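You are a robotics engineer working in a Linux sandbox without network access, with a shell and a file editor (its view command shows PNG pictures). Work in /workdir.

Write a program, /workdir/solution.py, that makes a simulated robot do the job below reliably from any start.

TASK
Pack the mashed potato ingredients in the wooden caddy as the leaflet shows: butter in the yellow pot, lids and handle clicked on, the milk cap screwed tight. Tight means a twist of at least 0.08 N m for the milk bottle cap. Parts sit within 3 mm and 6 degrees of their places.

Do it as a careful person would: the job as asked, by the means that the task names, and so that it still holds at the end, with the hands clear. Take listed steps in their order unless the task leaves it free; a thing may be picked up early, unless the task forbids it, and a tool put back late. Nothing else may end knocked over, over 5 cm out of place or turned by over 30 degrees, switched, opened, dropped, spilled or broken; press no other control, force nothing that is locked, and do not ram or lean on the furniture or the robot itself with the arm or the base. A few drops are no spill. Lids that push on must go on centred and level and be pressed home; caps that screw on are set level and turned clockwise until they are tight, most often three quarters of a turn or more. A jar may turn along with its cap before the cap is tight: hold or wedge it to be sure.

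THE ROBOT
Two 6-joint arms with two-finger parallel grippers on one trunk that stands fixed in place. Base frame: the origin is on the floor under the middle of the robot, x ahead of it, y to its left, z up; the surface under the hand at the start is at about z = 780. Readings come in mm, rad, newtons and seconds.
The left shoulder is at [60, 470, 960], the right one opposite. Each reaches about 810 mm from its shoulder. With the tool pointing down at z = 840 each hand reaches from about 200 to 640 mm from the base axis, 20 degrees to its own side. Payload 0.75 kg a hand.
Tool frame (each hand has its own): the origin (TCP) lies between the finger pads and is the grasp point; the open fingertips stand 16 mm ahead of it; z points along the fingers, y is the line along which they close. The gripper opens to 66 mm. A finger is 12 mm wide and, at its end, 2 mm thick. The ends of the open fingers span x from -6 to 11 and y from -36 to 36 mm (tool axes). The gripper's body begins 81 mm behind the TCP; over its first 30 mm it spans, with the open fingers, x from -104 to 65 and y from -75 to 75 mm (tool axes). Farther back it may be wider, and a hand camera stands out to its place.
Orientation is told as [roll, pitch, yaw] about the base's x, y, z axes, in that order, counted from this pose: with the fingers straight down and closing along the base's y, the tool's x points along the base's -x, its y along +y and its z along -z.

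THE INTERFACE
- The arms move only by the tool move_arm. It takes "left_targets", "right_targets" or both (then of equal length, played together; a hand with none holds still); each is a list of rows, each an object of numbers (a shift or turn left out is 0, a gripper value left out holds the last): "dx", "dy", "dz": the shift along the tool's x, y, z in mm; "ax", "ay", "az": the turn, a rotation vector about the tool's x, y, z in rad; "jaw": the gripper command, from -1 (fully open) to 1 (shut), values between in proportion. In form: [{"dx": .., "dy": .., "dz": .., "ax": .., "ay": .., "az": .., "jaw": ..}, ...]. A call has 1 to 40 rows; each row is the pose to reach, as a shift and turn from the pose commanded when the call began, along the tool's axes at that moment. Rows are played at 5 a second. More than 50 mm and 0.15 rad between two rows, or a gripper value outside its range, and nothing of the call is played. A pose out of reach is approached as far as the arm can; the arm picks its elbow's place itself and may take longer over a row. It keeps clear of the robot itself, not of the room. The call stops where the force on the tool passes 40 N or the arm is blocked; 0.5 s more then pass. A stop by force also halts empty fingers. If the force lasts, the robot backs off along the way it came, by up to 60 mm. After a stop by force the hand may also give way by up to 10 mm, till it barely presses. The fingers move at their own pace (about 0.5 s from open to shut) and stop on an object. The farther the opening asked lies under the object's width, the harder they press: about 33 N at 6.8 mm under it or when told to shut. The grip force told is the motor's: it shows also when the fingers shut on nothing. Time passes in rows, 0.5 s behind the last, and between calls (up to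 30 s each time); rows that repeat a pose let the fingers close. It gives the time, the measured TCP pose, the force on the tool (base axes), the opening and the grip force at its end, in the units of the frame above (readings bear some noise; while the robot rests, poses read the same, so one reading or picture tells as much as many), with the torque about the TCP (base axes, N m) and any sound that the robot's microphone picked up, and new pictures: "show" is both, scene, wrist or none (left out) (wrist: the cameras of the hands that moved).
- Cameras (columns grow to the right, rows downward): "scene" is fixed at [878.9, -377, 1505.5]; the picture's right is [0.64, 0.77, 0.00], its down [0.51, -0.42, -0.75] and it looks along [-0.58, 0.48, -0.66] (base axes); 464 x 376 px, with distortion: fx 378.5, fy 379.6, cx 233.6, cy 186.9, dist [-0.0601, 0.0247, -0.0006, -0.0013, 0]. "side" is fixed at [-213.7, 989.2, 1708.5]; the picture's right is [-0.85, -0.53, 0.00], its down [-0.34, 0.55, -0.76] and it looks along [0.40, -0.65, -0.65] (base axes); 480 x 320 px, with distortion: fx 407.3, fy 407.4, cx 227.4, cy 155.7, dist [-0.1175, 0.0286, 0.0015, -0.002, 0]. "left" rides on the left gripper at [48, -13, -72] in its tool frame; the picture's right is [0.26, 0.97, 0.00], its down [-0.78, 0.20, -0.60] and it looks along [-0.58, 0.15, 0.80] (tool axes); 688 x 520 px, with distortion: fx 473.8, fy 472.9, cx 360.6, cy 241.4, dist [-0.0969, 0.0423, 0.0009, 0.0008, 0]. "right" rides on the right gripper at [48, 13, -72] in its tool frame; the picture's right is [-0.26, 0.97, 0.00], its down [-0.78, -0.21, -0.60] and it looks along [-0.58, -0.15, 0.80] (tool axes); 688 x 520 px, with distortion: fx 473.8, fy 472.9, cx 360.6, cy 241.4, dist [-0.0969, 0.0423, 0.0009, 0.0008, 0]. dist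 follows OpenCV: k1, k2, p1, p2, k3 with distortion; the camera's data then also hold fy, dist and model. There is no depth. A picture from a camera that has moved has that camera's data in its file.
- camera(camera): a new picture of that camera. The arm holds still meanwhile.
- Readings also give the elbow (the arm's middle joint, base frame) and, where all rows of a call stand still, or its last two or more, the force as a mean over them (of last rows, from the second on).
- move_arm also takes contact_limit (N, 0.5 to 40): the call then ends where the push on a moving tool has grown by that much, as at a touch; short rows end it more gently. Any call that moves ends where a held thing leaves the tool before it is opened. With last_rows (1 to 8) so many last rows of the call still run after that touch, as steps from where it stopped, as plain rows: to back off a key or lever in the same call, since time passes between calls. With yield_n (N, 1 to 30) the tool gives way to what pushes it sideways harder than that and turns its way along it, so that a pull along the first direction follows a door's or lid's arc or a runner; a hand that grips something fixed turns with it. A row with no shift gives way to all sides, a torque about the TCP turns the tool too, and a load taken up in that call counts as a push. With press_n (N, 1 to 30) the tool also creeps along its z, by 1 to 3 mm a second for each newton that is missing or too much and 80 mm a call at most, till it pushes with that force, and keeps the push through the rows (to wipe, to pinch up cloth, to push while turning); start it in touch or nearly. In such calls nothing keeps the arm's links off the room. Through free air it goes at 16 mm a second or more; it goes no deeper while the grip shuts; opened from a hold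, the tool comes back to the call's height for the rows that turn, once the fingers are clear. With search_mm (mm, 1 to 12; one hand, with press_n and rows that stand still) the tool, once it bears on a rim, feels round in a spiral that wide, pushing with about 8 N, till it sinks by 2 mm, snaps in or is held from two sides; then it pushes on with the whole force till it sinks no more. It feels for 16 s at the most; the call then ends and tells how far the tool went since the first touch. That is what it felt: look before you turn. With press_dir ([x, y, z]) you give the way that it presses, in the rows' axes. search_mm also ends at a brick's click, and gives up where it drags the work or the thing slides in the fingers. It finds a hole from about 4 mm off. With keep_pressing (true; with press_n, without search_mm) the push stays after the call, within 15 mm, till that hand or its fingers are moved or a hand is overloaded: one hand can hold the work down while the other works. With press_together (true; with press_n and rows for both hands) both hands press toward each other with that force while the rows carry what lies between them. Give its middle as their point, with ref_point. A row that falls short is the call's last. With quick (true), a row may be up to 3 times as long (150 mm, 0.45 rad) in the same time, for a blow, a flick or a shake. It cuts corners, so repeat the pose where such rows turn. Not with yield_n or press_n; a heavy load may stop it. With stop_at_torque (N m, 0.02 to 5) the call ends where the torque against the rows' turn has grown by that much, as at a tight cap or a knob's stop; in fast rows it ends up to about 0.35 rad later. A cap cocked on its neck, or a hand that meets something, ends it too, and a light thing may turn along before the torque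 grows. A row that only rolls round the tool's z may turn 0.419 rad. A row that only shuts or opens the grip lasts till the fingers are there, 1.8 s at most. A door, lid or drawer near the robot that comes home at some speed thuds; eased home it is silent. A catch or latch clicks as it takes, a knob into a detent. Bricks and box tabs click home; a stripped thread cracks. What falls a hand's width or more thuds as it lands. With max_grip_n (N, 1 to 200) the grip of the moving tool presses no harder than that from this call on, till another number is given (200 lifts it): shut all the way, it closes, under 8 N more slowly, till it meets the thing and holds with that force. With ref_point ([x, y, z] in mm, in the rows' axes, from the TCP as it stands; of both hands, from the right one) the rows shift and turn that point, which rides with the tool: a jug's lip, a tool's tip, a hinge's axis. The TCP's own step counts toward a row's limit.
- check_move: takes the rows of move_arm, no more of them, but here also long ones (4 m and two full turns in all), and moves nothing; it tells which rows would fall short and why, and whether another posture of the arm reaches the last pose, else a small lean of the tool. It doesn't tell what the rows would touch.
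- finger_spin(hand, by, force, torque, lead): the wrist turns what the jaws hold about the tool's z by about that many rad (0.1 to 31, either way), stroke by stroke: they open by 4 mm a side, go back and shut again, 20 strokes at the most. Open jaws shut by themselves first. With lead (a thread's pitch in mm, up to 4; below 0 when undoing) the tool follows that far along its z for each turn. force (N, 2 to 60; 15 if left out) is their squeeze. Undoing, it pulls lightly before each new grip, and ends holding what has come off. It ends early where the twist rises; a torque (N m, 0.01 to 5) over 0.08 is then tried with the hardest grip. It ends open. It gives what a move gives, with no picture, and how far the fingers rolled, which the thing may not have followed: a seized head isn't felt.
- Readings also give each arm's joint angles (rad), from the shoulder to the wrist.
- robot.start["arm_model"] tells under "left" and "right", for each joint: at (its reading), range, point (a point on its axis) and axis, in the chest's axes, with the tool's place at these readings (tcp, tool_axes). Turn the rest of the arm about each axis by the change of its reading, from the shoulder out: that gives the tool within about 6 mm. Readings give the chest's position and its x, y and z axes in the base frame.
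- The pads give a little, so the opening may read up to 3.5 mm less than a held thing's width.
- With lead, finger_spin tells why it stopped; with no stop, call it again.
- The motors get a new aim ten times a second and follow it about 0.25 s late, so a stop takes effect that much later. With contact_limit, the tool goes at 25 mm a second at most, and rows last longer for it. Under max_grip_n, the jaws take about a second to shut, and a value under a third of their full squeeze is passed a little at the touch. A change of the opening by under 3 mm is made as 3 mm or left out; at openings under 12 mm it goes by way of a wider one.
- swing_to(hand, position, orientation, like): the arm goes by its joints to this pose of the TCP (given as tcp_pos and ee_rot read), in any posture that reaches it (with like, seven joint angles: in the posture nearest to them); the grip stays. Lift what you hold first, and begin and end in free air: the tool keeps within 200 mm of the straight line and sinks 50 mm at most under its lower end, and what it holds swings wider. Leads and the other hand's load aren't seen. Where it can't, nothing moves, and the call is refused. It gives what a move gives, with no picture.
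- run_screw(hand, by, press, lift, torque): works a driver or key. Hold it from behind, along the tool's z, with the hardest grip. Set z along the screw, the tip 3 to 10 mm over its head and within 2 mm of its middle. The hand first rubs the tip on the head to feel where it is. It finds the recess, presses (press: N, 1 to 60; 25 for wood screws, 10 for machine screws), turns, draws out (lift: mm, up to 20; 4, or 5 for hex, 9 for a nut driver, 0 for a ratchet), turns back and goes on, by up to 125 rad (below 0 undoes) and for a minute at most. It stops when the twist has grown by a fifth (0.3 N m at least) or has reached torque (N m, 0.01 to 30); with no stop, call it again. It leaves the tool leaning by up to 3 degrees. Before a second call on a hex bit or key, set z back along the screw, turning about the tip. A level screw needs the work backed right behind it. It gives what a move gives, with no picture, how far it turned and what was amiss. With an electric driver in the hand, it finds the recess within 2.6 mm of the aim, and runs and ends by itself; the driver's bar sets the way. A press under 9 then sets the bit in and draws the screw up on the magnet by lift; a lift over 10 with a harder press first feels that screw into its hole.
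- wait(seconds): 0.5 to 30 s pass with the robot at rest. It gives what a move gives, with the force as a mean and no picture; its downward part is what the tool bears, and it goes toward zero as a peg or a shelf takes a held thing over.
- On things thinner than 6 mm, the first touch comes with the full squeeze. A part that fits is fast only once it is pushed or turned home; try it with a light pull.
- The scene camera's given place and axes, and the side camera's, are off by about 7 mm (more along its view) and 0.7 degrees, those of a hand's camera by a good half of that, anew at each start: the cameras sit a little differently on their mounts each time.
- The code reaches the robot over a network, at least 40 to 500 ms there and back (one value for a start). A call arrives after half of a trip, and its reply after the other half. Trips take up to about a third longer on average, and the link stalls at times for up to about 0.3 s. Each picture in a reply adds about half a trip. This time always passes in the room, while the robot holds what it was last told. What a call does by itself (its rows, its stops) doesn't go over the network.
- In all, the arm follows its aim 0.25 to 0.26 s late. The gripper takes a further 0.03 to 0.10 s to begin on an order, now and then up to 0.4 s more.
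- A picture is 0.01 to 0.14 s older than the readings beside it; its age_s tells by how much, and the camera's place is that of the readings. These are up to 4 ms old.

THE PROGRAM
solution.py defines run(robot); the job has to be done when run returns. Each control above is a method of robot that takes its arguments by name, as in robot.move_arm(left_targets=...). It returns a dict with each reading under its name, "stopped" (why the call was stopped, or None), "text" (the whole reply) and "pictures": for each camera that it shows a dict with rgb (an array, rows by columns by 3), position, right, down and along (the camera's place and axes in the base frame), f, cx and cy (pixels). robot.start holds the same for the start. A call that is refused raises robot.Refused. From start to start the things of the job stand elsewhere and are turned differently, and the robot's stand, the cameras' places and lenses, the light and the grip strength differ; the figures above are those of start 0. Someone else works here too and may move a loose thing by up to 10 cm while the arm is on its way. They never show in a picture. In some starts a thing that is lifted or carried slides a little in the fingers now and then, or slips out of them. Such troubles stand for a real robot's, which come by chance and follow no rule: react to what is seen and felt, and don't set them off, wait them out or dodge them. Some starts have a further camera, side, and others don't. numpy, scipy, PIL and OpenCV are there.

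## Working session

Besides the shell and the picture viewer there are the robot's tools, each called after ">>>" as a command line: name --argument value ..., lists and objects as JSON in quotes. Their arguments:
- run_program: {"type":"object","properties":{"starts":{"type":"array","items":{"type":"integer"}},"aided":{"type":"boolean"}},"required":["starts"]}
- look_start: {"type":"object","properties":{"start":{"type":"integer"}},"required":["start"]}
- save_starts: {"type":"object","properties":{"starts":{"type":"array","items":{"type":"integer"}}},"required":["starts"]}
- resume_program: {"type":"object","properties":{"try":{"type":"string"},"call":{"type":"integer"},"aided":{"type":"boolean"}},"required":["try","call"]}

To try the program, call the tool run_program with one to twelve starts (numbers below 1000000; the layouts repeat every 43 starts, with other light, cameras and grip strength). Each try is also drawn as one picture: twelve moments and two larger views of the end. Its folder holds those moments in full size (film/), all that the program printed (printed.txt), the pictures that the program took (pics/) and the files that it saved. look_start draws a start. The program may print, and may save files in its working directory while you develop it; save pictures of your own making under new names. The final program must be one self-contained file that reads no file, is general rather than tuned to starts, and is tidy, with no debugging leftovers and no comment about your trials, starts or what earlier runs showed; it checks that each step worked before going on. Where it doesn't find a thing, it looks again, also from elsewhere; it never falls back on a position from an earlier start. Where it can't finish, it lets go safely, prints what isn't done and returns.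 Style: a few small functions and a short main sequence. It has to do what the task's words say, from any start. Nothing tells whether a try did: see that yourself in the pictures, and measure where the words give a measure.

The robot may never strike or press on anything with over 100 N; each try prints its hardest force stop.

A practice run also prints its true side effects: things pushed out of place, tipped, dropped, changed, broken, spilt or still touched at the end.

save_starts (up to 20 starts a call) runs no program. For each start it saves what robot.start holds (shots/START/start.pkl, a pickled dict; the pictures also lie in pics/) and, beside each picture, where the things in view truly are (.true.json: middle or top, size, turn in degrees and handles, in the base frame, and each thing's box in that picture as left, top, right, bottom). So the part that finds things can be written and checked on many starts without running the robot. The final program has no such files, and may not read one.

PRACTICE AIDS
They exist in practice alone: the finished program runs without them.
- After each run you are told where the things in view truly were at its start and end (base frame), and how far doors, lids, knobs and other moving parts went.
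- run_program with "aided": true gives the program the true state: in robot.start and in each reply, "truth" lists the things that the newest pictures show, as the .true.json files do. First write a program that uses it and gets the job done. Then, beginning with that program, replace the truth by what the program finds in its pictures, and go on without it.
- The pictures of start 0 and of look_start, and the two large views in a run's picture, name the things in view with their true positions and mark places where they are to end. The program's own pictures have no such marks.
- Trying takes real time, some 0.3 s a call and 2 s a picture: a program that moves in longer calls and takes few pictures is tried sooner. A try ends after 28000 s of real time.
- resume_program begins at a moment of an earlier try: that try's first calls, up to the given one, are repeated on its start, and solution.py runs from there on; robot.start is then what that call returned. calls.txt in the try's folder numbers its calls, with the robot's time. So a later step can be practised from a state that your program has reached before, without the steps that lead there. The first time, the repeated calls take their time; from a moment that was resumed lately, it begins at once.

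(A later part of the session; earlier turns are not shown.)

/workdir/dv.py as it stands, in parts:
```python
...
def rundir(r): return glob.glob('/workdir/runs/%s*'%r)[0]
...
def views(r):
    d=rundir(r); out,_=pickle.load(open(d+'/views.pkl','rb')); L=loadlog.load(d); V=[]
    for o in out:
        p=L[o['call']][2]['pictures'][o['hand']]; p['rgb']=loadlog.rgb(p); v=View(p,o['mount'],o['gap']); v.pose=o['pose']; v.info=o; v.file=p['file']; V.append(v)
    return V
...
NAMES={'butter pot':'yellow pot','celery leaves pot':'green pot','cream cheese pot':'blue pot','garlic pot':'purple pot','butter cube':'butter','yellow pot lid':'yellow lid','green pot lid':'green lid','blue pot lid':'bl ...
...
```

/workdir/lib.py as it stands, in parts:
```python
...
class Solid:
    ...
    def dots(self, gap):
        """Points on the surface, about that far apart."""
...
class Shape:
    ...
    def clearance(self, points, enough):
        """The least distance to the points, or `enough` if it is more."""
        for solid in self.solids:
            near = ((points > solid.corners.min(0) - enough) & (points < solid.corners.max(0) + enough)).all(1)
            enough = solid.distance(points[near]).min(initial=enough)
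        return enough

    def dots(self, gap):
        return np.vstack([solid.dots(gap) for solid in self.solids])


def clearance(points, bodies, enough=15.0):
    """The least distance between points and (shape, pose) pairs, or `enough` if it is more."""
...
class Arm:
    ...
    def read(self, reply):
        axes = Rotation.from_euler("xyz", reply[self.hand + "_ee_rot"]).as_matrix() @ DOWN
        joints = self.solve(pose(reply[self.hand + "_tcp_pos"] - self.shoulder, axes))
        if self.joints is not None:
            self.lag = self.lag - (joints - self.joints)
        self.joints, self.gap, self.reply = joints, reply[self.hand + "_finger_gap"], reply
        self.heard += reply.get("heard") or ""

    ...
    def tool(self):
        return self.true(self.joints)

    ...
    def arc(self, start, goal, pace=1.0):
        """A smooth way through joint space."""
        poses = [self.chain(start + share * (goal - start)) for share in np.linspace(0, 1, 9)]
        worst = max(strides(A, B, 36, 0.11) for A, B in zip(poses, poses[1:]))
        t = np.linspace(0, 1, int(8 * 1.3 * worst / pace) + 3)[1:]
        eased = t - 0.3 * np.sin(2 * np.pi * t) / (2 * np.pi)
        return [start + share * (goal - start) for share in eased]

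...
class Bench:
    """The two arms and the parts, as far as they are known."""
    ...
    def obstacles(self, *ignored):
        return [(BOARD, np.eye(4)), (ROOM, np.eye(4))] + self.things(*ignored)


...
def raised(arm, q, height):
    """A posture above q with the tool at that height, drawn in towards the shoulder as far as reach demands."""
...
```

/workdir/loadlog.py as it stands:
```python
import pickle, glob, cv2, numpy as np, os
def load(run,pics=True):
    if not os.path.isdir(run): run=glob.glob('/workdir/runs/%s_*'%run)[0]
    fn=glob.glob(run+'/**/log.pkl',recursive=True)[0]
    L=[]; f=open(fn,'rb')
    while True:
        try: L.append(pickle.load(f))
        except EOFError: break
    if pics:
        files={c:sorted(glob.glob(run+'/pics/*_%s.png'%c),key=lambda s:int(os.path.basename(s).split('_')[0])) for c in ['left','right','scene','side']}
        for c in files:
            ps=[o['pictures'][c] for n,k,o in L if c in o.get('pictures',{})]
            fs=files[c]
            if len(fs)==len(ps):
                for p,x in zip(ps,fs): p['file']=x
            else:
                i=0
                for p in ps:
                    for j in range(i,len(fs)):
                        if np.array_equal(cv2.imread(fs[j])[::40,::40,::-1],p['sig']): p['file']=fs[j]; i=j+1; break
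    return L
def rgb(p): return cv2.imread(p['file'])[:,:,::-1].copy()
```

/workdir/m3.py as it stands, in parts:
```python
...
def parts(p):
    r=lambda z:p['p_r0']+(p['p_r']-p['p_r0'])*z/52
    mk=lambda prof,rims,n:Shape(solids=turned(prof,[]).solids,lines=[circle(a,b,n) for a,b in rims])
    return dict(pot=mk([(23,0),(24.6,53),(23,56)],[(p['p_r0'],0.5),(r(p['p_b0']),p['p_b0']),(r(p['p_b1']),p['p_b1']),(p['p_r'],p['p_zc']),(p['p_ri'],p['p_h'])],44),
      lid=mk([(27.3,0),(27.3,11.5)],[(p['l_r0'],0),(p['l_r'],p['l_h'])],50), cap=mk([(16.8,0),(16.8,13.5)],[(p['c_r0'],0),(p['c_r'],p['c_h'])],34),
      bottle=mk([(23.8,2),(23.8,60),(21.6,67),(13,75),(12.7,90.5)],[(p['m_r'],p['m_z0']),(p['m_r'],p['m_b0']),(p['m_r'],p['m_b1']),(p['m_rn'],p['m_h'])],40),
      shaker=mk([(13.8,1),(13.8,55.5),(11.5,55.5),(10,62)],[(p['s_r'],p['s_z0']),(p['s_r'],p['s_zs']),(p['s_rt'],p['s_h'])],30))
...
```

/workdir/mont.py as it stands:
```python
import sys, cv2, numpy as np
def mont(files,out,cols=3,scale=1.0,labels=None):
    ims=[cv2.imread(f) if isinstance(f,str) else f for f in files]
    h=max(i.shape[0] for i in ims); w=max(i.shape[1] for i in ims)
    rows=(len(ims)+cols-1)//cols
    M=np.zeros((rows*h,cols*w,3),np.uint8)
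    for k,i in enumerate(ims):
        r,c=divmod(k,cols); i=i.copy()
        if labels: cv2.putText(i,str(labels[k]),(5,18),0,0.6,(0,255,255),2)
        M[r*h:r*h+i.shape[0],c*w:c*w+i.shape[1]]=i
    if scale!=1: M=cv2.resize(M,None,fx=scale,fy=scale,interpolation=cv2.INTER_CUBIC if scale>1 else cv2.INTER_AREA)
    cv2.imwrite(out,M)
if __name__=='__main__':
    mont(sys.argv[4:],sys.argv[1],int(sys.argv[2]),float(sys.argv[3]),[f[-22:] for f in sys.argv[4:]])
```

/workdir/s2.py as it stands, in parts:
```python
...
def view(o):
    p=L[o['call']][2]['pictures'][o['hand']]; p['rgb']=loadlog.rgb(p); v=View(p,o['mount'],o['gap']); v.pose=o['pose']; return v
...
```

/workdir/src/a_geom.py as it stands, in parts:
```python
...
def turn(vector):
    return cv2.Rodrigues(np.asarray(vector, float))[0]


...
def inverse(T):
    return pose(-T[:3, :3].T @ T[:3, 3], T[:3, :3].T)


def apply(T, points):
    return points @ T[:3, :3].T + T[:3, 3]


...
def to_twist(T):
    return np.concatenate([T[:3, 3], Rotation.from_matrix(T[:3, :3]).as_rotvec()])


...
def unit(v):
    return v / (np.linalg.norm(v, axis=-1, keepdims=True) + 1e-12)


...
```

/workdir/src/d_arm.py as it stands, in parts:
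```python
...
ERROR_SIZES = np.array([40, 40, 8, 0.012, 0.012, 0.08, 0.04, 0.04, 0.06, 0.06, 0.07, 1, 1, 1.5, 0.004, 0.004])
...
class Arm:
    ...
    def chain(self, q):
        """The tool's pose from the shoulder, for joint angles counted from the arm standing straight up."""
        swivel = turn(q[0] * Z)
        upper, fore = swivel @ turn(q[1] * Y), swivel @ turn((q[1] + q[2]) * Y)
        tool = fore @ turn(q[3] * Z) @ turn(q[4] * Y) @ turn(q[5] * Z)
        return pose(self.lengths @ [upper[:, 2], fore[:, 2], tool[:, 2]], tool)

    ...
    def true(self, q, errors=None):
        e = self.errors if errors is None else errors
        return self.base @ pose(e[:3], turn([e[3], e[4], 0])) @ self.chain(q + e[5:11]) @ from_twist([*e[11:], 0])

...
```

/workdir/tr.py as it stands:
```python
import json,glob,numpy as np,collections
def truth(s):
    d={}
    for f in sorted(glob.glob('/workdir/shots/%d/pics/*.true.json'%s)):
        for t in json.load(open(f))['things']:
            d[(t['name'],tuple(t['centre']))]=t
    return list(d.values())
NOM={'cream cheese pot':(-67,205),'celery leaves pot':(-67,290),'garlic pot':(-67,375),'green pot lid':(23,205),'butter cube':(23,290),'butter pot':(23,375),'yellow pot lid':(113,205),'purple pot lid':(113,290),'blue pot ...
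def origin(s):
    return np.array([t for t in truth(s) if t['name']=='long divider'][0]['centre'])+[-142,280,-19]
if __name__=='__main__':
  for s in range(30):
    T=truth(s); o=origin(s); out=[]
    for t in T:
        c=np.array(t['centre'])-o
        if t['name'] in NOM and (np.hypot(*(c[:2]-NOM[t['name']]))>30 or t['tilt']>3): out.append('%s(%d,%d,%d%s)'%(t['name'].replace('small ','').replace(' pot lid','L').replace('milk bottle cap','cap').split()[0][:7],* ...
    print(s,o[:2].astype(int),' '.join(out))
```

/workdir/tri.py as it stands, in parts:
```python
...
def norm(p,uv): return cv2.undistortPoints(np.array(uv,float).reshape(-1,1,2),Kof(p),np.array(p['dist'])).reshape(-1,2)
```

```bash
cd /workdir; ls runs/037_start20 runs/037_start0 | tr '\n' ' '; echo; grep -v '^    \(at\|track\|held\|press\|spot\|grip\|seek\|TRUE\)' runs/037_start20/printed.txt | cut -c1-120 | head -16; echo; grep -v '^    \(at\|track\|held\|press\|spot\|grip\|seek\|TRUE\)' runs/037_start0/printed.txt | cut -c1-120 | head -110
```

```text
runs/037_start0: calls.txt ck_blue_lid_483.pkl ck_blue_pot_321.pkl ck_butter_377.pkl ck_green_lid_455.pkl ck_green_pot_302.pkl ck_handle_791.pkl ck_left_short_divider_76.pkl ck_long_divider_48.pkl ck_milk_bottle_528.pkl ck_milk_cap_550.pkl ck_pepper_680.pkl ck_pepper_top_738.pkl ck_purple_lid_507.pkl ck_purple_pot_357.pkl ck_right_short_divider_118.pkl ck_salt_646.pkl ck_salt_top_705.pkl ck_yellow_lid_395.pkl ck_yellow_pot_281.pkl film.png log.pkl printed.txt solution.py views.pkl  runs/037_start20: calls.txt ck_left_short_divider_87.pkl ck_long_divider_46.pkl film.png log.pkl printed.txt solution.py views.pkl 
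long divider right True cost 0.36 tilt 10 t158 call 46
   ends [ 2.3  2.4 37.6] [ 2.3  0.9 37.6]
   ends [-3.4  1.2 20.8] [-3.1 -1.1 31.1]
   ends [-0.2  1.  20.3] [-0.1  0.5 22.5]
   ends [-1.8  1.  18.8] [-1.6  3.2 27.4]
   ends [-0.4  0.2 15.7] [-0.4 -0.3 18.4]
   ends [-0.6  1.  -0.4] [-0.6  0.  -0.3]
left short divider right True cost 1.28 tilt 30 t273 call 87
   ends [-2.4  1.9 52.7] [-2.3  6.1 51.1]
   ends [ 3.2  0.4 35.6] [ 3.3 -3.5 37.6]
   ends [-1.5  0.6 23.8] [-1.5  0.9 23. ]
   ends [-2. -2. 25.] [-1.7 -0.6 34.8]
   ends [-4.   0.9 15.8] [-3.5  2.1 27.6]
   ends [-1.   1.7 21.1] [-1.   2.2 22.1]
   ends [-1.4  2.4 12.4] [-1.3  3.4 14.8]
   ends [-1.1  0.  47.9] [-1.1  0.2 49.1]

long divider right True cost 0.51 tilt 15 t149 call 48
   ends [ 0.7  2.7 39.3] [ 0.8  3.3 33.2]
   ends [-0.3  0.7 19.9] [-0.1  0.6 29.7]
   ends [ 0.1  0.6 20.6] [ 0.1  0.1 19.8]
   ends [-0.3  0.3 -0.8] [-0.3 -0.2 -0.3]
left short divider left True cost 2.25 tilt 35 t232 call 76
   ends [-0.7 -0.4 53.3] [-0.7 -0.8 51.7]
   ends [ 0.3  1.3 34.4] [ 0.3  1.5 33.6]
   ends [-1.2 -1.2 15.3] [-0.7 -1.  26.6]
   ends [-0.8  0.1 18.1] [-0.6  2.7 25. ]
   ends [-0.5  0.4 17.7] [-0.2  1.3 25.4]
   ends [-0.1 -0.5 14.5] [-0.1 -1.7 17. ]
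   ends [-1.3 -0.3 -0.6] [-1.3 -0.9 -1.1]
right short divider right True cost 0.34 tilt 10 t357 call 118
   ends [-1.2  0.3 54.5] [-1.2  2.5 54.6]
   ends [ 1.3  0.7 31.2] [ 1.3  0.1 30.5]
   ends [-0.6 -1.9 26.2] [-0.6 -2.6 26.9]
   ends [-2.4  1.1 14.3] [-2.   1.1 25. ]
   ends [-1.9  1.9 21.9] [-1.9  1.2 22.7]
   ends [-2.1  1.3 18.4] [-2.1  1.  17.7]
   ends [-2.1  1.2 14.1] [-2.1  1.2 18.3]
   ends [-1.2  1.5 29. ] [-1.2 -0.  27.4]
   ends [ 2.5  1.6 27.1] [ 2.5 -0.  24.5]
   ends [ 1.9  0.3 27.6] [ 1.9  0.9 31.4]
   ends [-0.4  2.3 26.8] [-0.4 -0.  23.3]
   ends [ 4.   3.1 28.6] [5.3 0.8 9.9]
   ends [ 2.8 -0.6 28.6] [4.  0.3 9.9]
   ends [ 3.2 -1.9 28.4] [ 3.9 -0.  14.4]
   ends [ 2.1  1.4 32.1] [ 2.1  0.6 30.5]
   ends [-0.9  4.5 26.4] [-0.7 -0.2 32. ]
   ends [ 2.   5.5 25.6] [ 2.4 -1.6 32.7]
   ends [ 2.6  5.1 26.2] [ 2.9 -1.4 32.5]
   ends [ 2.6  4.9 26.4] [ 2.9 -1.2 32.3]
   ends [ 2.4  5.1 26.2] [ 2.7 -0.4 33. ]
Trying again: the right short divider does not go in
right short divider right True cost 0.64 tilt 20 t593 call 227
Trying again: the left hand finds no free way
right short divider right True cost 0.64 tilt 20 t652 call 246
   ends [-1.  -2.2 55.4] [-1.  -0.3 55.2]
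   ends [-0.1  1.4 29.9] [-0.1  1.9 29.2]
   ends [-3.1  0.4 15.3] [-2.7  0.3 26.5]
   ends [ 0.7  0.6 18.2] [ 0.7  0.9 18.1]
   ends [ 0.7 -0.7  0.2] [ 0.7  0.9 -0.5]
yellow pot left True cost 0.02 tilt 5 t750 call 281
    off yellow pot [-0.6 0.7 0.5]
green pot left True cost 0.00 tilt 0 t799 call 302
    off green pot [-0.1 -0.7 0.6]
blue pot left True cost 0.02 tilt 5 t838 call 321
Trying again: the left hand was stopped: stopped in row 8 (left hand): the held thing left the tool; the commanded pose 
blue pot left True cost 0.02 tilt 5 t872 call 339
    off blue pot [-1.6 0.4 -0.7]
purple pot left True cost 0.00 tilt 0 t910 call 357
    off purple pot [-0.4 -0.1 0.7]
butter left True cost 0.01 tilt 0 t952 call 377
    off butter [-2.0 2.1 1.2]
yellow lid left True cost 0.21 tilt 0 t990 call 395
Trying again: the yellow lid is not where it was, or out of reach
yellow lid left True cost 0.47 tilt 20 t1012 call 405
Trying again: the yellow lid or its place is not to be seen
yellow lid left True cost 0.26 tilt 10 t1084 call 431
    off yellow lid [0.2 -0.2 1.6]
green lid left True cost 0.18 tilt 0 t1129 call 455
    off green lid [-0.5 -0.4 1.2]
blue lid left True cost 0.17 tilt 0 t1179 call 483
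    off blue lid [-0.1 0.2 0.7]
purple lid left True cost 0.17 tilt 0 t1225 call 507
    off purple lid [-0.5 -0.2 2.6]
milk bottle right True cost 0.06 tilt 10 t1264 call 528
    off milk bottle [-1.0 -1.1 0.2]
milk cap right True cost 0.29 tilt 10 t1314 call 550
    stroke 26 turns 0.41 twist 0.05 33.8 
    stroke 26 turns 0.83 twist 0.06 33.5 
    stroke 26 turns 1.24 twist 0.01 33.0 
    stroke 26 turns 1.66 twist 0.10 33.8 
    stroke 26 turns 2.07 twist 0.10 34.0 
    stroke 26 turns 2.48 twist 0.17 33.8 
    stroke 26 turns 2.90 twist 0.28 33.5 
    off milk cap [3.0 -1.5 -0.1]
    off milk cap [0.9 0.3 -0.6]
salt right True cost 0.02 tilt 5 t1554 call 646
    off salt [1.1 -0.3 -0.1]
pepper right True cost 0.00 tilt 0 t1632 call 680
    off pepper [-0.1 0.0 -0.5]
salt top right True cost 0.12 tilt 0 t1688 call 705
    off salt top [1.0 -0.1 0.2]
pepper top right True cost 0.10 tilt 0 t1749 call 738
    off pepper top [0.2 -0.1 -0.3]
    off yellow lid [0.2 -0.0 2.0]
    off green lid [-0.8 -0.1 2.5]
    off blue lid [-0.2 0.4 0.9]
    off purple lid [-0.8 0.1 3.5]
    off milk cap [0.7 0.2 -0.7]
    off salt top [0.5 0.0 0.6]
    off pepper top [0.0 -0.4 0.0]
handle left True cost 0.10 tilt 10 t1855 call 791
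   ends [-2.8 -1.5 41.6] [-2.8 -3.5 40.7]
   ends [-0.3 -0.1 13.2] [ 0.3 -0.7 31.1]
   ends [-1.  -1.5 12.7] [-0.7  0.6 24.9]
   ends [-0.7 -1.7 11.6] [-0.3  2.8 24.4]
   ends [-0.9 -1.4 10.4] [-0.5  0.2 24.6]
   ends [ 0.1 -0.6  6.5] [ 0.2 -1.7 13.4]
   ends [ 0.6 -1.   4. ] [ 0.6 -1.3  1.5]
Trying again: the right hand finds no free way
Trying again: the right hand finds no free way
Trying again: the right hand finds no free way
Trying again: the right hand finds no free way
Trying again: the right hand finds no free way
Trying again: the right hand finds no free way
Trying again: the right hand finds no free way
Trying again: the right hand finds no free way
```

```bash
cd /workdir; sed -n '/^milk cap/,/stroke 14 turns 0.45/p' runs/037_start9/printed.txt | cut -c1-130 | head -75
```

```text
milk cap right True cost 1.12 tilt 35 t1654 call 595
    spot milk cap q0.88 n57 [-4.1 3.0 1.7 -0.1 -0.1 -0.0]
    grip [0.7 0.0 0.6 -0.0 0.1 -0.0] F [0.6 1.0 0.3] gap 33.7 
    held milk cap q0.96 n50 [-0.5 -0.6 0.2 -0.2 -0.2 -0.1]
    track caddy q0.71 n12 [0.7 0.0 -0.5 0.1 -0.0 0.2]
    track caddy q0.71 n12 [0.7 0.0 -0.5 0.1 -0.0 0.2]
    held milk cap q0.96 n50 [-0.0 -0.1 0.1 -0.2 -0.2 -0.0]
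    track caddy q0.78 n32 [0.5 0.9 -0.7 0.1 0.0 0.2]
    track caddy q0.78 n32 [0.5 0.9 -0.7 0.1 0.0 0.2]
    held milk cap q0.95 n50 [0.2 0.1 -0.1 -0.1 -0.1 -0.0]
    track caddy q0.71 n92 [0.8 1.6 -1.1 0.1 0.0 0.3]
    spot milk bottle q0.42 n29 [3.6 1.8 0.3 -0.1 0.1 0.0]
Trying again: the milk cap or its place is not to be seen
    at 8 [0.7 -0.3 8.9 -0.1 -0.3 -0.0] F [-1.0 -0.7 -0.9] gap 33.7 
    at 0 [-0.2 1.3 1.0 0.4 -0.1 0.0] F [-2.3 -0.7 1.7] gap 33.7 
milk cap right True cost 1.10 tilt 35 t1712 call 619
    spot milk cap q0.87 n57 [-0.8 0.8 0.7 0.1 -0.1 0.0]
    grip [0.2 0.8 0.8 0.1 0.3 -0.4] F [-1.6 -1.1 -0.5] gap 33.8 
    held milk cap q0.96 n50 [0.0 -0.0 0.3 0.1 -0.2 -0.0]
    track caddy q0.65 n12 [-0.6 -0.0 0.3 0.0 -0.1 -0.1]
    track caddy q0.65 n12 [-0.6 -0.0 0.3 0.0 -0.1 -0.1]
    held milk cap q0.96 n50 [0.1 0.0 -0.0 -0.1 -0.1 -0.0]
    track caddy q0.76 n25 [0.1 -0.7 -0.3 -0.0 -0.0 -0.0]
    track caddy q0.76 n25 [0.1 -0.7 -0.3 -0.0 -0.0 -0.0]
    held milk cap q0.97 n50 [0.2 0.1 -0.1 -0.1 -0.2 -0.0]
    track caddy q0.72 n90 [0.3 0.5 -0.2 0.0 -0.0 -0.0]
    spot milk bottle q0.42 n28 [4.3 1.9 0.5 -0.1 0.1 0.0]
Trying again: the milk cap or its place is not to be seen
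    at 8 [-1.6 0.2 7.6 0.2 0.2 0.0] F [-3.2 -1.4 -0.7] gap 33.7 
    at 0 [2.4 0.3 1.0 -0.1 -0.2 0.0] F [-1.4 -0.7 -0.3] gap 33.7 
milk cap right True cost 1.10 tilt 35 t1762 call 642
    spot milk cap q0.87 n57 [2.5 0.7 0.7 0.1 -0.1 0.0]
    grip [-0.3 -0.8 0.2 0.2 -0.0 0.0] F [1.8 0.8 0.0] gap 33.8 
    held milk cap q0.94 n50 [-0.2 -0.4 0.2 -0.1 -0.1 -0.0]
    track caddy q0.59 n13 [-0.7 -0.0 0.5 -0.0 -0.0 -0.1]
    track caddy q0.59 n13 [-0.7 -0.0 0.5 -0.0 -0.0 -0.1]
    held milk cap q0.95 n50 [0.0 0.0 0.0 -0.1 -0.1 -0.0]
    track caddy q0.78 n30 [-0.5 -1.0 0.2 0.0 0.0 -0.0]
    track caddy q0.78 n30 [-0.5 -1.0 0.2 0.0 0.0 -0.0]
    held milk cap q0.97 n50 [0.0 0.0 0.0 0.0 -0.1 -0.0]
    track caddy q0.71 n95 [-0.2 -0.0 0.1 -0.0 -0.0 -0.0]
    spot milk bottle q0.52 n25 [0.9 -0.4 0.3 -0.0 0.0 0.0]
    at 15 [-0.5 -0.1 14.9 -0.0 0.1 -0.0] F [-3.0 -1.9 -1.0] gap 33.8 
    at 3 [2.0 1.9 11.9 0.6 -0.7 -0.0] F [0.2 0.3 3.7] gap 33.8 
    at 1 [4.5 -3.9 7.9 0.0 -0.4 0.0] F [-6.8 -9.0 0.4] gap 33.6 
    stroke 14 turns 0.22 twist 0.06 0.0 
    stroke 14 turns 0.45 twist 0.08 0.0 
milk cap left True cost inf False t2154 call 804
Trying again: the milk cap is not where it was, or out of reach
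    seek milk cap 0.28 [181.2 -62.1 -5.5 33.1]
    seek milk cap 0.49 [207.9 -57.3 -11.2 0.2]
milk cap left True cost inf False t2218 call 828
Trying again: the milk cap is not where it was, or out of reach
    seek milk cap 0.32 [187.3 -69.2 -1.4 32.4]
    seek milk cap 0.50 [209.3 -56.5 -10.9 0.2]
milk cap left True cost inf False t2280 call 852
Trying again: the milk cap is not where it was, or out of reach
    seek milk cap 0.38 [208.0 -59.0 -10.4 0.4]
    seek milk cap 0.45 [209.6 -56.5 -11.0 0.1]
milk cap left True cost inf False t2342 call 876
Trying again: the milk cap is not where it was, or out of reach
    seek milk cap 0.29 [179.1 -62.0 -2.1 31.5]
    seek milk cap 0.38 [190.4 -62.7 -6.8 27.9]
    seek milk cap 0.41 [193.2 -47.7 -5.4 28.7]
Trying again: the milk cap is not to be seen
    seek milk cap 0.28 [174.8 -75.0 -2.5 45.1]
    seek milk cap 0.38 [209.1 -56.5 -10.9 0.0]
    seek milk cap 0.41 [193.2 -48.5 -5.4 28.6]
Trying again: the milk cap is not to be seen
    seek milk cap 0.32 [183.2 -57.4 -7.0 32.9]
    seek milk cap 0.38 [209.3 -56.3 -10.9 0.1]
    seek milk cap 0.37 [209.9 -57.3 -11.9 0.2]
Trying again: the milk cap is not to be seen
    seek milk cap 0.31 [181.6 -61.4 -5.5 34.9]
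    seek milk cap 0.37 [208.7 -56.8 -10.7 0.1]
```

```bash
cd /workdir; cat > ca.py <<'EOF'
from dv import *
from scipy.optimize import least_squares
import sys
def data(r):
    d=rundir(r); s=int(d.split('start')[1]); out,A=pickle.load(open(d+'/views.pkl','rb')); L=loadlog.load(d,False)
    class R: start=L[0][2]
    for p in R.start['pictures'].values(): p['rgb']=np.zeros((520,688,3),np.uint8)
    b=Bench(R); K={p.name:p for p in b.parts}; o0=tr.origin(s%43)+[-.5,0,0]
    for a,(base,e,m,sg) in zip(b.arms,A): a.base,a.errors,a.mount,a.sightings=base,e,m,sg
    D={'left':[],'right':[]}
    for o in out:
        T={NAMES[t['name']]:t for t in L[o['call']][2].get('truth',[]) if t['name'] in NAMES}
        for n,P in o['items']:
            if n in T and n!=o['held'] and T[n]['tilt']<2:
                h={'lid':6.3,'pot':28,'cube':12.5,'bottle':45.5,'cap':7.2,'shaker':31.5}[K[n].kind]
                c=apply(inverse(o['pose'])@P,h*Z); t=np.array(T[n]['centre'])-o0; t[2]=T[n]['foot_top_z'][0]-792+h
                D[o['hand']].append((o['q'],c,t,n,o['call']))
    return b,D
def res(a,D,x,extra=0):
    out=[]
    for q,c,t,n,k in D:
        C=tr_(a,q,x,extra)@a.mount; p=apply(inverse(C),t); d=unit(c); out.append(p-d*(p@d))
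    return np.array(out)
def tr_(a,q,x,extra):
    dq=np.zeros(6)
    if extra:
        s2,s3=np.sin(q[1]),np.sin(q[1]+q[2]); tz=a.chain(q)[:3,2]; h=tz@turn(q[0]*Z)@X
        dq[1]=x[16]*s2+x[17]*s3+x[18]*h; dq[2]=x[19]*s3+x[20]*h; dq[4]=x[21]*h
    return a.true(q+dq,x[:16])
if __name__=='__main__':
  for r in sys.argv[1:]:
    b,D=data(r)
    for a in b.arms:
        d=D[a.hand]
        if len(d)<8: continue
        r0=np.linalg.norm(res(a,d,a.errors),axis=1); txt='%s %s n%d now med %.1f p90 %.1f'%(r,a.hand,len(d),np.median(r0),np.percentile(r0,90))
        for extra in (0,1):
            sz=np.r_[ERROR_SIZES,[.02]*6*extra]
            def f(z):
                x=z*sz; o=[res(a,d,x,extra).ravel()/.6,z]
                for q,back,w in a.sightings:
                    m=to_twist(tr_(a,q,x,extra)@back); ev,V=np.linalg.eigh((w+w.T)/2); o.append(np.sqrt(np.maximum(ev,0))*(V.T@m))
                return np.concatenate(o)
            z=least_squares(f,np.r_[a.errors,[0]*6*extra]/sz,loss='soft_l1',f_scale=2).x
            r1=np.linalg.norm(res(a,d,z*sz,extra),axis=1); ss=f(z)[3*len(d)+len(z):]
            txt+=' | fit%d med %.1f p90 %.1f surv %.2f'%(extra,np.median(r1),np.percentile(r1,90),np.sqrt((ss**2).mean()))
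            if extra: txt+=' '+str(np.round(z[16:]*20,0))
            else: dz=(z-a.errors/sz)*sz
        print(txt,'\n     de',np.round(dz*np.r_[1,1,1,[1000]*8,1,1,1,1000,1000],1),flush=True)
EOF
(python3 ca.py 037_start9 037_start0 036_start6 > /tmp/a.txt 2>&1 & python3 ca.py 037_start3 036_start14 > /tmp/b.txt 2>&1; wait); cat /tmp/a.txt /tmp/b.txt
```

```text
037_start9 left n24 now med 2.0 p90 3.1 | fit0 med 0.6 p90 1.1 surv 0.94 | fit1 med 0.6 p90 1.3 surv 0.77 [ -6.  -9. -10.   9.  11.   6.] 
     de [-1.2 -0.2  0.8  1.2 -0.7  2.9  0.7  7.4 -2.  -8.   2.4 -0.3  0.6 -1.6 -0.2  0.3]
037_start9 right n8 now med 2.2 p90 4.0 | fit0 med 0.9 p90 2.5 surv 0.79 | fit1 med 1.1 p90 1.7 surv 0.75 [-0.  7. -2.  5.  8. -2.] 
     de [ 0.6 -0.4 -1.3 -1.7 -1.4  0.1 -3.1  8.2  1.4 -5.2  0.4 -0.1 -0.1 -2.1 -1.2  0.1]
037_start0 left n35 now med 0.4 p90 1.1 | fit0 med 0.5 p90 0.9 surv 0.55 | fit1 med 0.4 p90 0.9 surv 0.51 [ 2. -2.  7.  0.  3. -6.] 
     de [ 0.3 -0.2 -0.2  0.2  0.8  0.4  0.   0.1  0.3 -0.2  0.3  0.2 -0.3 -0.5 -0.7 -0.5]
037_start0 right n11 now med 0.9 p90 1.2 | fit0 med 0.4 p90 0.7 surv 0.56 | fit1 med 0.3 p90 0.6 surv 0.54 [-0. -1. -6.  8.  4.  1.] 
     de [ 0.7  0.  -1.2 -0.6 -2.5 -0.2 -0.5 -1.6  1.3  2.7 -0.1  0.1  0.1 -0.2 -1.1  0.3]
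036_start6 left n25 now med 1.8 p90 2.5 | fit0 med 0.5 p90 1.0 surv 1.01 | fit1 med 0.5 p90 1.0 surv 0.88 [-3. -3. -3.  8. -4. 16.] 
     de [-1.9 -0.4  0.7  1.3 -1.   4.   1.6  0.8 -1.6 -3.   3.7 -0.2  0.9 -0.1  0.5  0.2]
036_start6 right n13 now med 0.9 p90 1.2 | fit0 med 0.4 p90 0.7 surv 0.65 | fit1 med 0.2 p90 0.7 surv 0.60 [ -1.  -1.  -6.  -1. -11.  -5.] 
     de [ 0.1 -0.2 -0.1  0.6 -0.1  0.3  0.  -4.  -0.2  3.9  0.2 -0.4  0.1  1.2  0.1  0.4]
037_start3 left n31 now med 1.4 p90 1.9 | fit0 med 0.5 p90 0.9 surv 1.14 | fit1 med 0.5 p90 0.9 surv 1.05 [-3. 14. -4. -8.  8. -3.] 
     de [-1.3 -1.3  2.3  1.5 -0.3  2.9  0.8  3.1 -1.1 -3.6  2.6  0.4  1.   0.9 -0.  -0.8]
037_start3 right n11 now med 1.6 p90 2.3 | fit0 med 0.5 p90 1.9 surv 0.72 | fit1 med 0.6 p90 1.8 surv 0.73 [-3. -4. 11.  8. -1. 11.] 
     de [-0.6  1.  -2.2 -0.9  0.3 -2.4 -0.7 -0.6  0.9  0.6 -2.2  0.4 -0.6 -1.9  0.3  0. ]
036_start14 left n23 now med 0.7 p90 1.1 | fit0 med 0.3 p90 0.7 surv 0.55 | fit1 med 0.3 p90 0.6 surv 0.53 [-1.  1. -1.  3.  0.  8.] 
     de [ 0.6  0.  -0.4  0.8 -1.7 -0.1 -0.6  1.8 -0.9 -0.6 -0.1  0.2  0.  -0.6  1.   0.1]
036_start14 right n13 now med 0.8 p90 1.6 | fit0 med 0.4 p90 0.6 surv 0.54 | fit1 med 0.4 p90 0.6 surv 0.51 [ 1. -6.  5.  8. -5.  2.] 
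     de [ 0.7 -0.4 -1.4 -0.3 -1.2  0.8 -0.5 -5.5  0.3  6.4  0.7 -0.   0.3  0.6 -0.8  0.2]
```

```bash
cd /workdir; for s in 0 9 3; do grep 'TRUE \(butter\|yellow\)' runs/037_start$s/printed.txt | head -3 | tr '\n' ' '; echo; grep -A9 '^butter' runs/037_start$s/printed.txt | grep 'held\| at ' | cut -c1-100; done; sed -n '/^blue pot/,/^purple pot/p' runs/037_start0/printed.txt | cut -c1-130 | head -9;  sed -n '/^yellow lid/,/^green lid/p' runs/037_start0/printed.txt | cut -c1-130 | head -26; echo; grep -v '^    \(at\|track\|held\|press\|spot\|grip\|seek\|TRUE\)' runs/037_start3/printed.txt | cut -c1-120 | head -100
```

```text
    TRUE yellow pot [36.0 0.7 6.0 62.0] tilt 0     TRUE butter [36.1 1.7 22.0 47.0] tilt 0     TRUE yellow lid [38.0 -1.3 54.0 67.0] tilt 0 
    held butter q0.80 n51 [-0.3 -0.0 -3.4 0.3 -0.1 0.1]
    at 46 [-0.5 0.3 45.9 0.2 0.1 0.0] F [-0.6 0.4 -1.3] gap 24.0 
    at 12 [-0.3 -0.0 9.8 -0.1 0.1 -0.0] F [2.9 -3.4 -0.7] gap 24.0 
    TRUE yellow pot [38.0 0.7 6.0 62.0] tilt 0     TRUE butter [36.1 2.7 22.0 47.0] tilt 0     TRUE yellow lid [37.0 -0.3 54.0 67.0] tilt 0 
    held butter q0.79 n53 [2.2 -2.1 -1.5 1.3 0.7 0.4]
    at 46 [-0.1 -0.9 45.2 -0.0 -0.1 -0.0] F [4.6 -2.9 0.4] gap 24.0 
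    at 17 [-0.8 0.4 17.5 0.1 0.2 -0.0] F [-0.6 1.1 -0.9] gap 24.0 
    TRUE yellow pot [36.1 -0.5 6.0 62.0] tilt 0     TRUE butter [34.3 3.6 22.0 47.0] tilt 0     TRUE yellow lid [38.1 0.3 54.0 67.0] tilt 0 
    held butter q0.78 n57 [0.0 -0.8 -0.3 -1.7 -0.3 -0.3]
    at 46 [-0.5 -1.2 56.6 -0.5 -0.4 0.0] F [-3.9 3.0 -0.4] gap 24.0 
    at 21 [-0.2 -0.2 19.5 0.1 0.1 -0.0] F [2.3 -1.8 0.0] gap 24.0 
blue pot left True cost 0.02 tilt 5 t838 call 321
    spot blue pot q0.85 n182 [0.4 0.3 0.4 -0.1 0.0 0.0]
    grip [0.6 0.2 -0.2 -0.2 0.3 -0.1] F [1.0 0.3 -0.7] gap 44.5 
Trying again: the left hand was stopped: stopped in row 8 (left hand): the held thing left the tool; the commanded pose is now the
    seek blue pot 0.56 [-61.6 203.5 -0.5 0.7]
blue pot left True cost 0.02 tilt 5 t872 call 339
    spot blue pot q0.76 n161 [1.7 -0.3 -1.7 0.1 -0.4 -0.1]
    grip [0.5 0.7 1.4 -0.3 0.1 0.1] F [-0.8 0.1 1.0] gap 44.0 
    held blue pot q0.54 n154 [3.1 -0.5 0.5 -0.5 -2.0 0.0]
yellow lid left True cost 0.21 tilt 0 t990 call 395
    spot yellow lid q0.15 n54 [-1.2 -1.5 -0.1 0.0 0.0 0.0]
Trying again: the yellow lid is not where it was, or out of reach
    seek yellow lid 0.73 [90.0 154.8 0.4 0.2]
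yellow lid left True cost 0.47 tilt 20 t1012 call 405
    spot yellow lid q0.94 n55 [-0.5 -0.1 -0.3 0.0 -0.0 -0.0]
    grip [-0.3 -0.7 -0.5 0.0 -0.1 -0.0] F [1.0 0.2 0.4] gap 55.2 
    held yellow lid q0.93 n43 [-0.2 -0.2 -0.2 -0.3 -0.2 -0.0]
    track caddy q0.79 n271 [-0.3 -0.5 -0.2 -0.2 -0.0 0.1]
    spot yellow pot q0.00 n0 [0.0 0.0 0.0 0.0 0.0 0.0]
    held yellow lid q0.96 n43 [0.0 0.4 0.4 0.4 -0.1 -0.0]
    track caddy q0.78 n280 [0.1 0.1 0.5 0.2 -0.0 -0.1]
    spot yellow pot q0.00 n0 [0.0 0.0 0.0 0.0 0.0 0.0]
    held yellow lid q0.93 n43 [-0.1 0.0 -0.0 -0.2 -0.0 -0.0]
    track caddy q0.78 n294 [0.1 0.1 -0.3 -0.1 -0.1 0.0]
    spot yellow pot q0.00 n0 [0.0 0.0 0.0 0.0 0.0 0.0]
Trying again: the yellow lid or its place is not to be seen
    at 8 [-0.1 -1.3 8.0 -0.4 0.1 -0.0] F [1.9 -0.1 -0.4] gap 54.5 
    at 0 [-0.2 0.3 0.5 0.1 0.0 0.0] F [1.6 -0.2 1.5] gap 54.5 
yellow lid left True cost 0.26 tilt 10 t1084 call 431
    spot yellow lid q0.80 n76 [-0.9 0.9 0.7 0.0 -0.2 -0.0]
    grip [0.2 -0.3 -0.2 -0.0 0.0 -0.2] F [0.0 -0.1 -0.5] gap 55.2 
    held yellow lid q0.87 n72 [-0.6 0.3 0.5 -0.6 -0.9 -0.0]
    track caddy q0.84 n158 [0.3 0.1 0.1 -0.1 0.2 -0.1]
    spot yellow pot q0.81 n63 [-0.4 0.2 0.7 0.1 0.2 -0.0]
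    at 11 [-0.5 0.3 11.6 0.0 -0.1 -0.0] F [-1.8 1.7 -0.7] gap 55.2 

long divider right True cost 2.43 tilt 25 t159 call 46
   ends [ 1.7  1.  42.9] [ 1.7  0.8 40.4]
   ends [-0.7  0.2 15.3] [-0.4  0.6 27.2]
   ends [ 0.9  0.3 20.9] [ 0.9 -0.2 20.7]
   ends [-0.7  1.4 -0.8] [-0.7  0.3  0.1]
left short divider right True cost 1.02 tilt 25 t233 call 72
   ends [ 0.2  1.5 51.1] [ 0.3  4.3 51.5]
   ends [-0.2 -0.4 30.3] [-0.2 -0.3 28.3]
   ends [-1.9 -0.3 21.2] [-1.6  0.4 31.5]
   ends [-0.8  0.3 23. ] [-0.8  2.2 22.1]
   ends [-1.9 -0.3 19.2] [-1.5  0.  30.2]
   ends [-0.6  0.3 21.7] [-0.6  2.2 20.2]
   ends [-0.4  0.1  3. ] [-0.3  1.6  4.1]
   ends [ 0.2 -0.8 37.6] [ 0.3 -0.9 35.5]
   ends [-0.   0.3 37.6] [-0.   0.2 37.6]
   ends [-1.2  0.5 30.7] [-1.2  1.4 30.2]
   ends [-1.5  0.  22.5] [-0.9  2.5 35.1]
   ends [-1.9 -0.4 19. ] [-1.5  1.6 29.9]
   ends [-1.  -0.4 20.6] [-1.   1.7 22.5]
   ends [-2.3 -0.7 23.7] [-2.2  1.5 26.3]
   ends [ 1.6  1.7 39.1] [ 1.7  0.5 38.3]
   ends [ 0.6  1.  32.1] [ 0.6  0.5 31.7]
   ends [-2.9 -1.1 20.3] [-2.3  1.3 32.7]
   ends [ 0.2 -1.2 18.9] [ 0.2  1.6 18. ]
   ends [-1.2 -0.8  2.1] [-1.2  1.4  3.7]
   ends [ 0.3 -0.3  0.6] [0.3 1.6 0.6]
right short divider right True cost 0.36 tilt 10 t519 call 166
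   ends [ 1.2  1.8 47.5] [ 1.2  4.  45.7]
   ends [ 1.5  0.5 31.7] [ 1.5  0.8 31.4]
   ends [-2.2  0.3 17.1] [-1.9 -0.2 26.7]
   ends [-0.7  0.4 19.7] [-0.7  1.3 19.4]
   ends [-1.1  0.8 -0.7] [-1.1  1.2  0.4]
yellow pot left True cost 1.55 tilt 40 t625 call 203
    off yellow pot [-0.7 0.8 0.4]
green pot left True cost 0.79 tilt 30 t678 call 226
    off green pot [-0.6 -0.1 0.5]
blue pot left True cost 0.54 tilt 25 t721 call 247
    off blue pot [-4.5 1.9 -1.4]
    off blue pot [-0.7 1.3 -0.2]
purple pot left True cost 0.15 tilt 15 t798 call 290
    off purple pot [0.8 0.0 0.7]
butter left True cost 2.48 tilt 40 t834 call 307
    off butter [-2.1 4.4 0.9]
yellow lid left True cost 1.86 tilt 40 t882 call 329
    off yellow lid [-0.2 0.7 1.3]
green lid left True cost 0.71 tilt 30 t940 call 359
    off green lid [-0.2 0.3 1.6]
blue lid left True cost 0.52 tilt 25 t991 call 387
    off blue lid [3.5 -2.1 -0.8]
    off blue lid [-0.6 -0.4 1.7]
purple lid left True cost 0.37 tilt 20 t1051 call 420
    off purple lid [-0.4 0.3 2.0]
milk bottle right True cost 0.18 tilt 15 t1095 call 444
    off milk bottle [-1.4 -1.1 0.9]
milk cap right True cost 0.29 tilt 15 t1157 call 472
    stroke 19 turns 0.30 twist 0.10 33.2 
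    stroke 19 turns 0.60 twist 0.08 33.6 
    stroke 19 turns 0.91 twist 0.02 33.6 
    stroke 19 turns 1.21 twist 0.07 33.2 
    stroke 19 turns 1.51 twist 0.18 33.6 
    stroke 19 turns 1.81 twist 0.24 33.2 
    off milk cap [-0.8 0.6 -0.1]
salt right True cost 1.73 tilt 50 t1310 call 539
    off salt [0.5 -2.4 0.9]
pepper right True cost 0.03 tilt 0 t1369 call 561
    off pepper [0.7 0.1 -0.0]
salt top right True cost 0.19 tilt 5 t1423 call 582
    off salt top [0.4 -0.3 0.7]
pepper top right True cost 0.14 tilt 5 t1483 call 610
    off pepper top [0.8 0.0 0.0]
    off yellow lid [0.8 0.0 1.9]
    off green lid [-0.7 0.2 2.3]
    off blue lid [0.0 -0.2 2.2]
    off purple lid [-0.4 0.6 3.2]
    off milk cap [-1.4 1.0 -0.2]
    off salt top [-0.3 -0.0 1.0]
    off pepper top [-0.3 -0.0 0.6]
handle right True cost 2.80 tilt 53 t1589 call 662
   ends [-9.   2.5 47.9] [-8.9 -6.  51.1]
   ends [ 5.7 -1.3 24.8] [ 6.   7.8 30.1]
   ends [-4.3 10.2  4.8] [-3.4  4.1 24.5]
   ends [-12.5   8.1   4.4] [-11.7  -2.2  22.4]
   ends [-6.5 12.1  9.3] [-6.2  4.5 20.1]
   ends [ 2.1 18.1 11.8] [ 2.1 18.8  8.9]
   ends [-5.9  8.  -4.4] [-5.6 -2.4  3.3]
Trying again: the handle does not snap home
handle right True cost 0.55 tilt 28 t1751 call 725
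Trying again: the handle is not where it was, or out of reach
handle right True cost 0.55 tilt 28 t1762 call 729
Trying again: the handle is not where it was, or out of reach
handle right True cost 0.55 tilt 28 t1766 call 732
Trying again: the handle is not where it was, or out of reach
handle right True cost 0.55 tilt 28 t1770 call 735
Trying again: the handle is not where it was, or out of reach
handle right True cost 0.55 tilt 28 t1774 call 738
Trying again: the handle is not where it was, or out of reach
handle right True cost 0.55 tilt 28 t1778 call 741
Trying again: the handle is not where it was, or out of reach
handle right True cost 0.55 tilt 28 t1782 call 744
Trying again: the handle is not where it was, or out of reach
```

```bash
cd /workdir; cat > off.py <<'EOF'
"""offline bench at a given call of a run (parts from the last checkpoint before it)"""
from dv import *
import re
def bench_at(r,call):
    d=rundir(r); L=loadlog.load(d,False)
    f=max((f for f in glob.glob(d+'/ck_*') if int(re.findall(r'(\d+)\.pkl',f)[0])<=call),key=lambda f:int(re.findall(r'(\d+)\.pkl',f)[0]))
    st=pickle.load(open(f,'rb'))
    class R: start=st['start']; Refused=Exception
    b=Bench(R)
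    for p,T in zip(b.parts,st['parts']): p.pose=T
    for a,dd in zip(b.arms,st['arms']):
        vars(a).update(dd); a.held=None; a.read(L[call][2]); a.view.mount=a.mount
    b.caddy.pose,packed,_=st['extra']
    for p,k in zip(b.parts,packed): p.packed=k
    b.views=pickle.load(open(d+'/views.pkl','rb'))[0]; b.L=L
    return b
EOF
cat > p2.py <<'EOF'
from off import *
import lib
def explain(b,arm,goal):
    names=['board','room']+[p.name for p in [b.caddy]+b.parts if p.pose is not None and p not in [a.held for a in b.arms]]+['ohand','ofore']
    bodies=b.obstacles()+arm.other.bodies
    def worst(q):
        c=[clearance(arm.dots(q),[x],40) for x in bodies]; return '%s %.0f'%(names[np.argmin(c)],min(c))
    print(arm.hand,'tool',arm.tool[:3,3],arm.joints,'other',arm.other.tool[:3,3],arm.other.joints,'\n goal',arm.true(goal)[:3,3],goal)
    print(' start',worst(arm.joints),'goal',worst(goal))
    for h in (105,200,330): print('  h',h,worst(raised(arm,arm.joints,h)),worst(raised(arm,goal,h)),[worst(q) for q in arm.arc(raised(arm,arm.joints,h),raised(arm,goal,h))[::4]])
b=bench_at('037_start0',838); b.parts[-1].pose=b.parts[-1].goal; explain(b,b.arms[1],b.arms[1].home)
b=bench_at('037_start20',283); a=b.arms[1]; a.held=b.parts[1]; a.grasp=[o for o in b.views if o['held']][-1]['grasp']
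for k in range(272,290): print(k,list(b.L[k][1])[0],len(list(b.L[k][1].values())[0]),b.L[k][2]['right_tcp_pos'],b.L[k][2]['right_finger_gap'])
EOF
python3 p2.py
```

```text
right tool [-192.04  -72.64  273.86] [ 1.55  0.64  0.75 -0.29  1.64  0.8 ] other [-21.25 -14.92 179.21] [-1.14  0.58  1.17  0.26  1.5   0.37] 
 goal [ -57.82 -566.88  319.17] [ 0.   -0.31  1.69  0.    1.77  0.  ]
 start ofore -13 goal board 40
  h 105 ofore -13 board 40 ['ofore -23', 'ofore -10', 'ohand 4', 'board 40', 'board 40', 'board 40', 'board 40', 'board 40']
  h 200 ofore -13 board 40 ['ofore -23', 'ofore -10', 'ohand 4', 'board 40', 'board 40', 'board 40', 'board 40', 'board 40']
  h 330 ofore 13 board 40 ['ofore 18', 'ofore 4', 'ohand 25', 'board 40', 'board 40', 'board 40', 'board 40', 'board 40']Traceback (most recent call last):
  File "/workdir/p2.py", line 12, in <module>
    b=bench_at('037_start20',283); a=b.arms[1]; a.held=b.parts[1]; a.grasp=[o for o in b.views if o['held']][-1]['grasp']
                                                                           ~~~~~~~~~~~~~~~~~~~~~~~~~~~~~~~~~^^^^
IndexError: list index out of range
```

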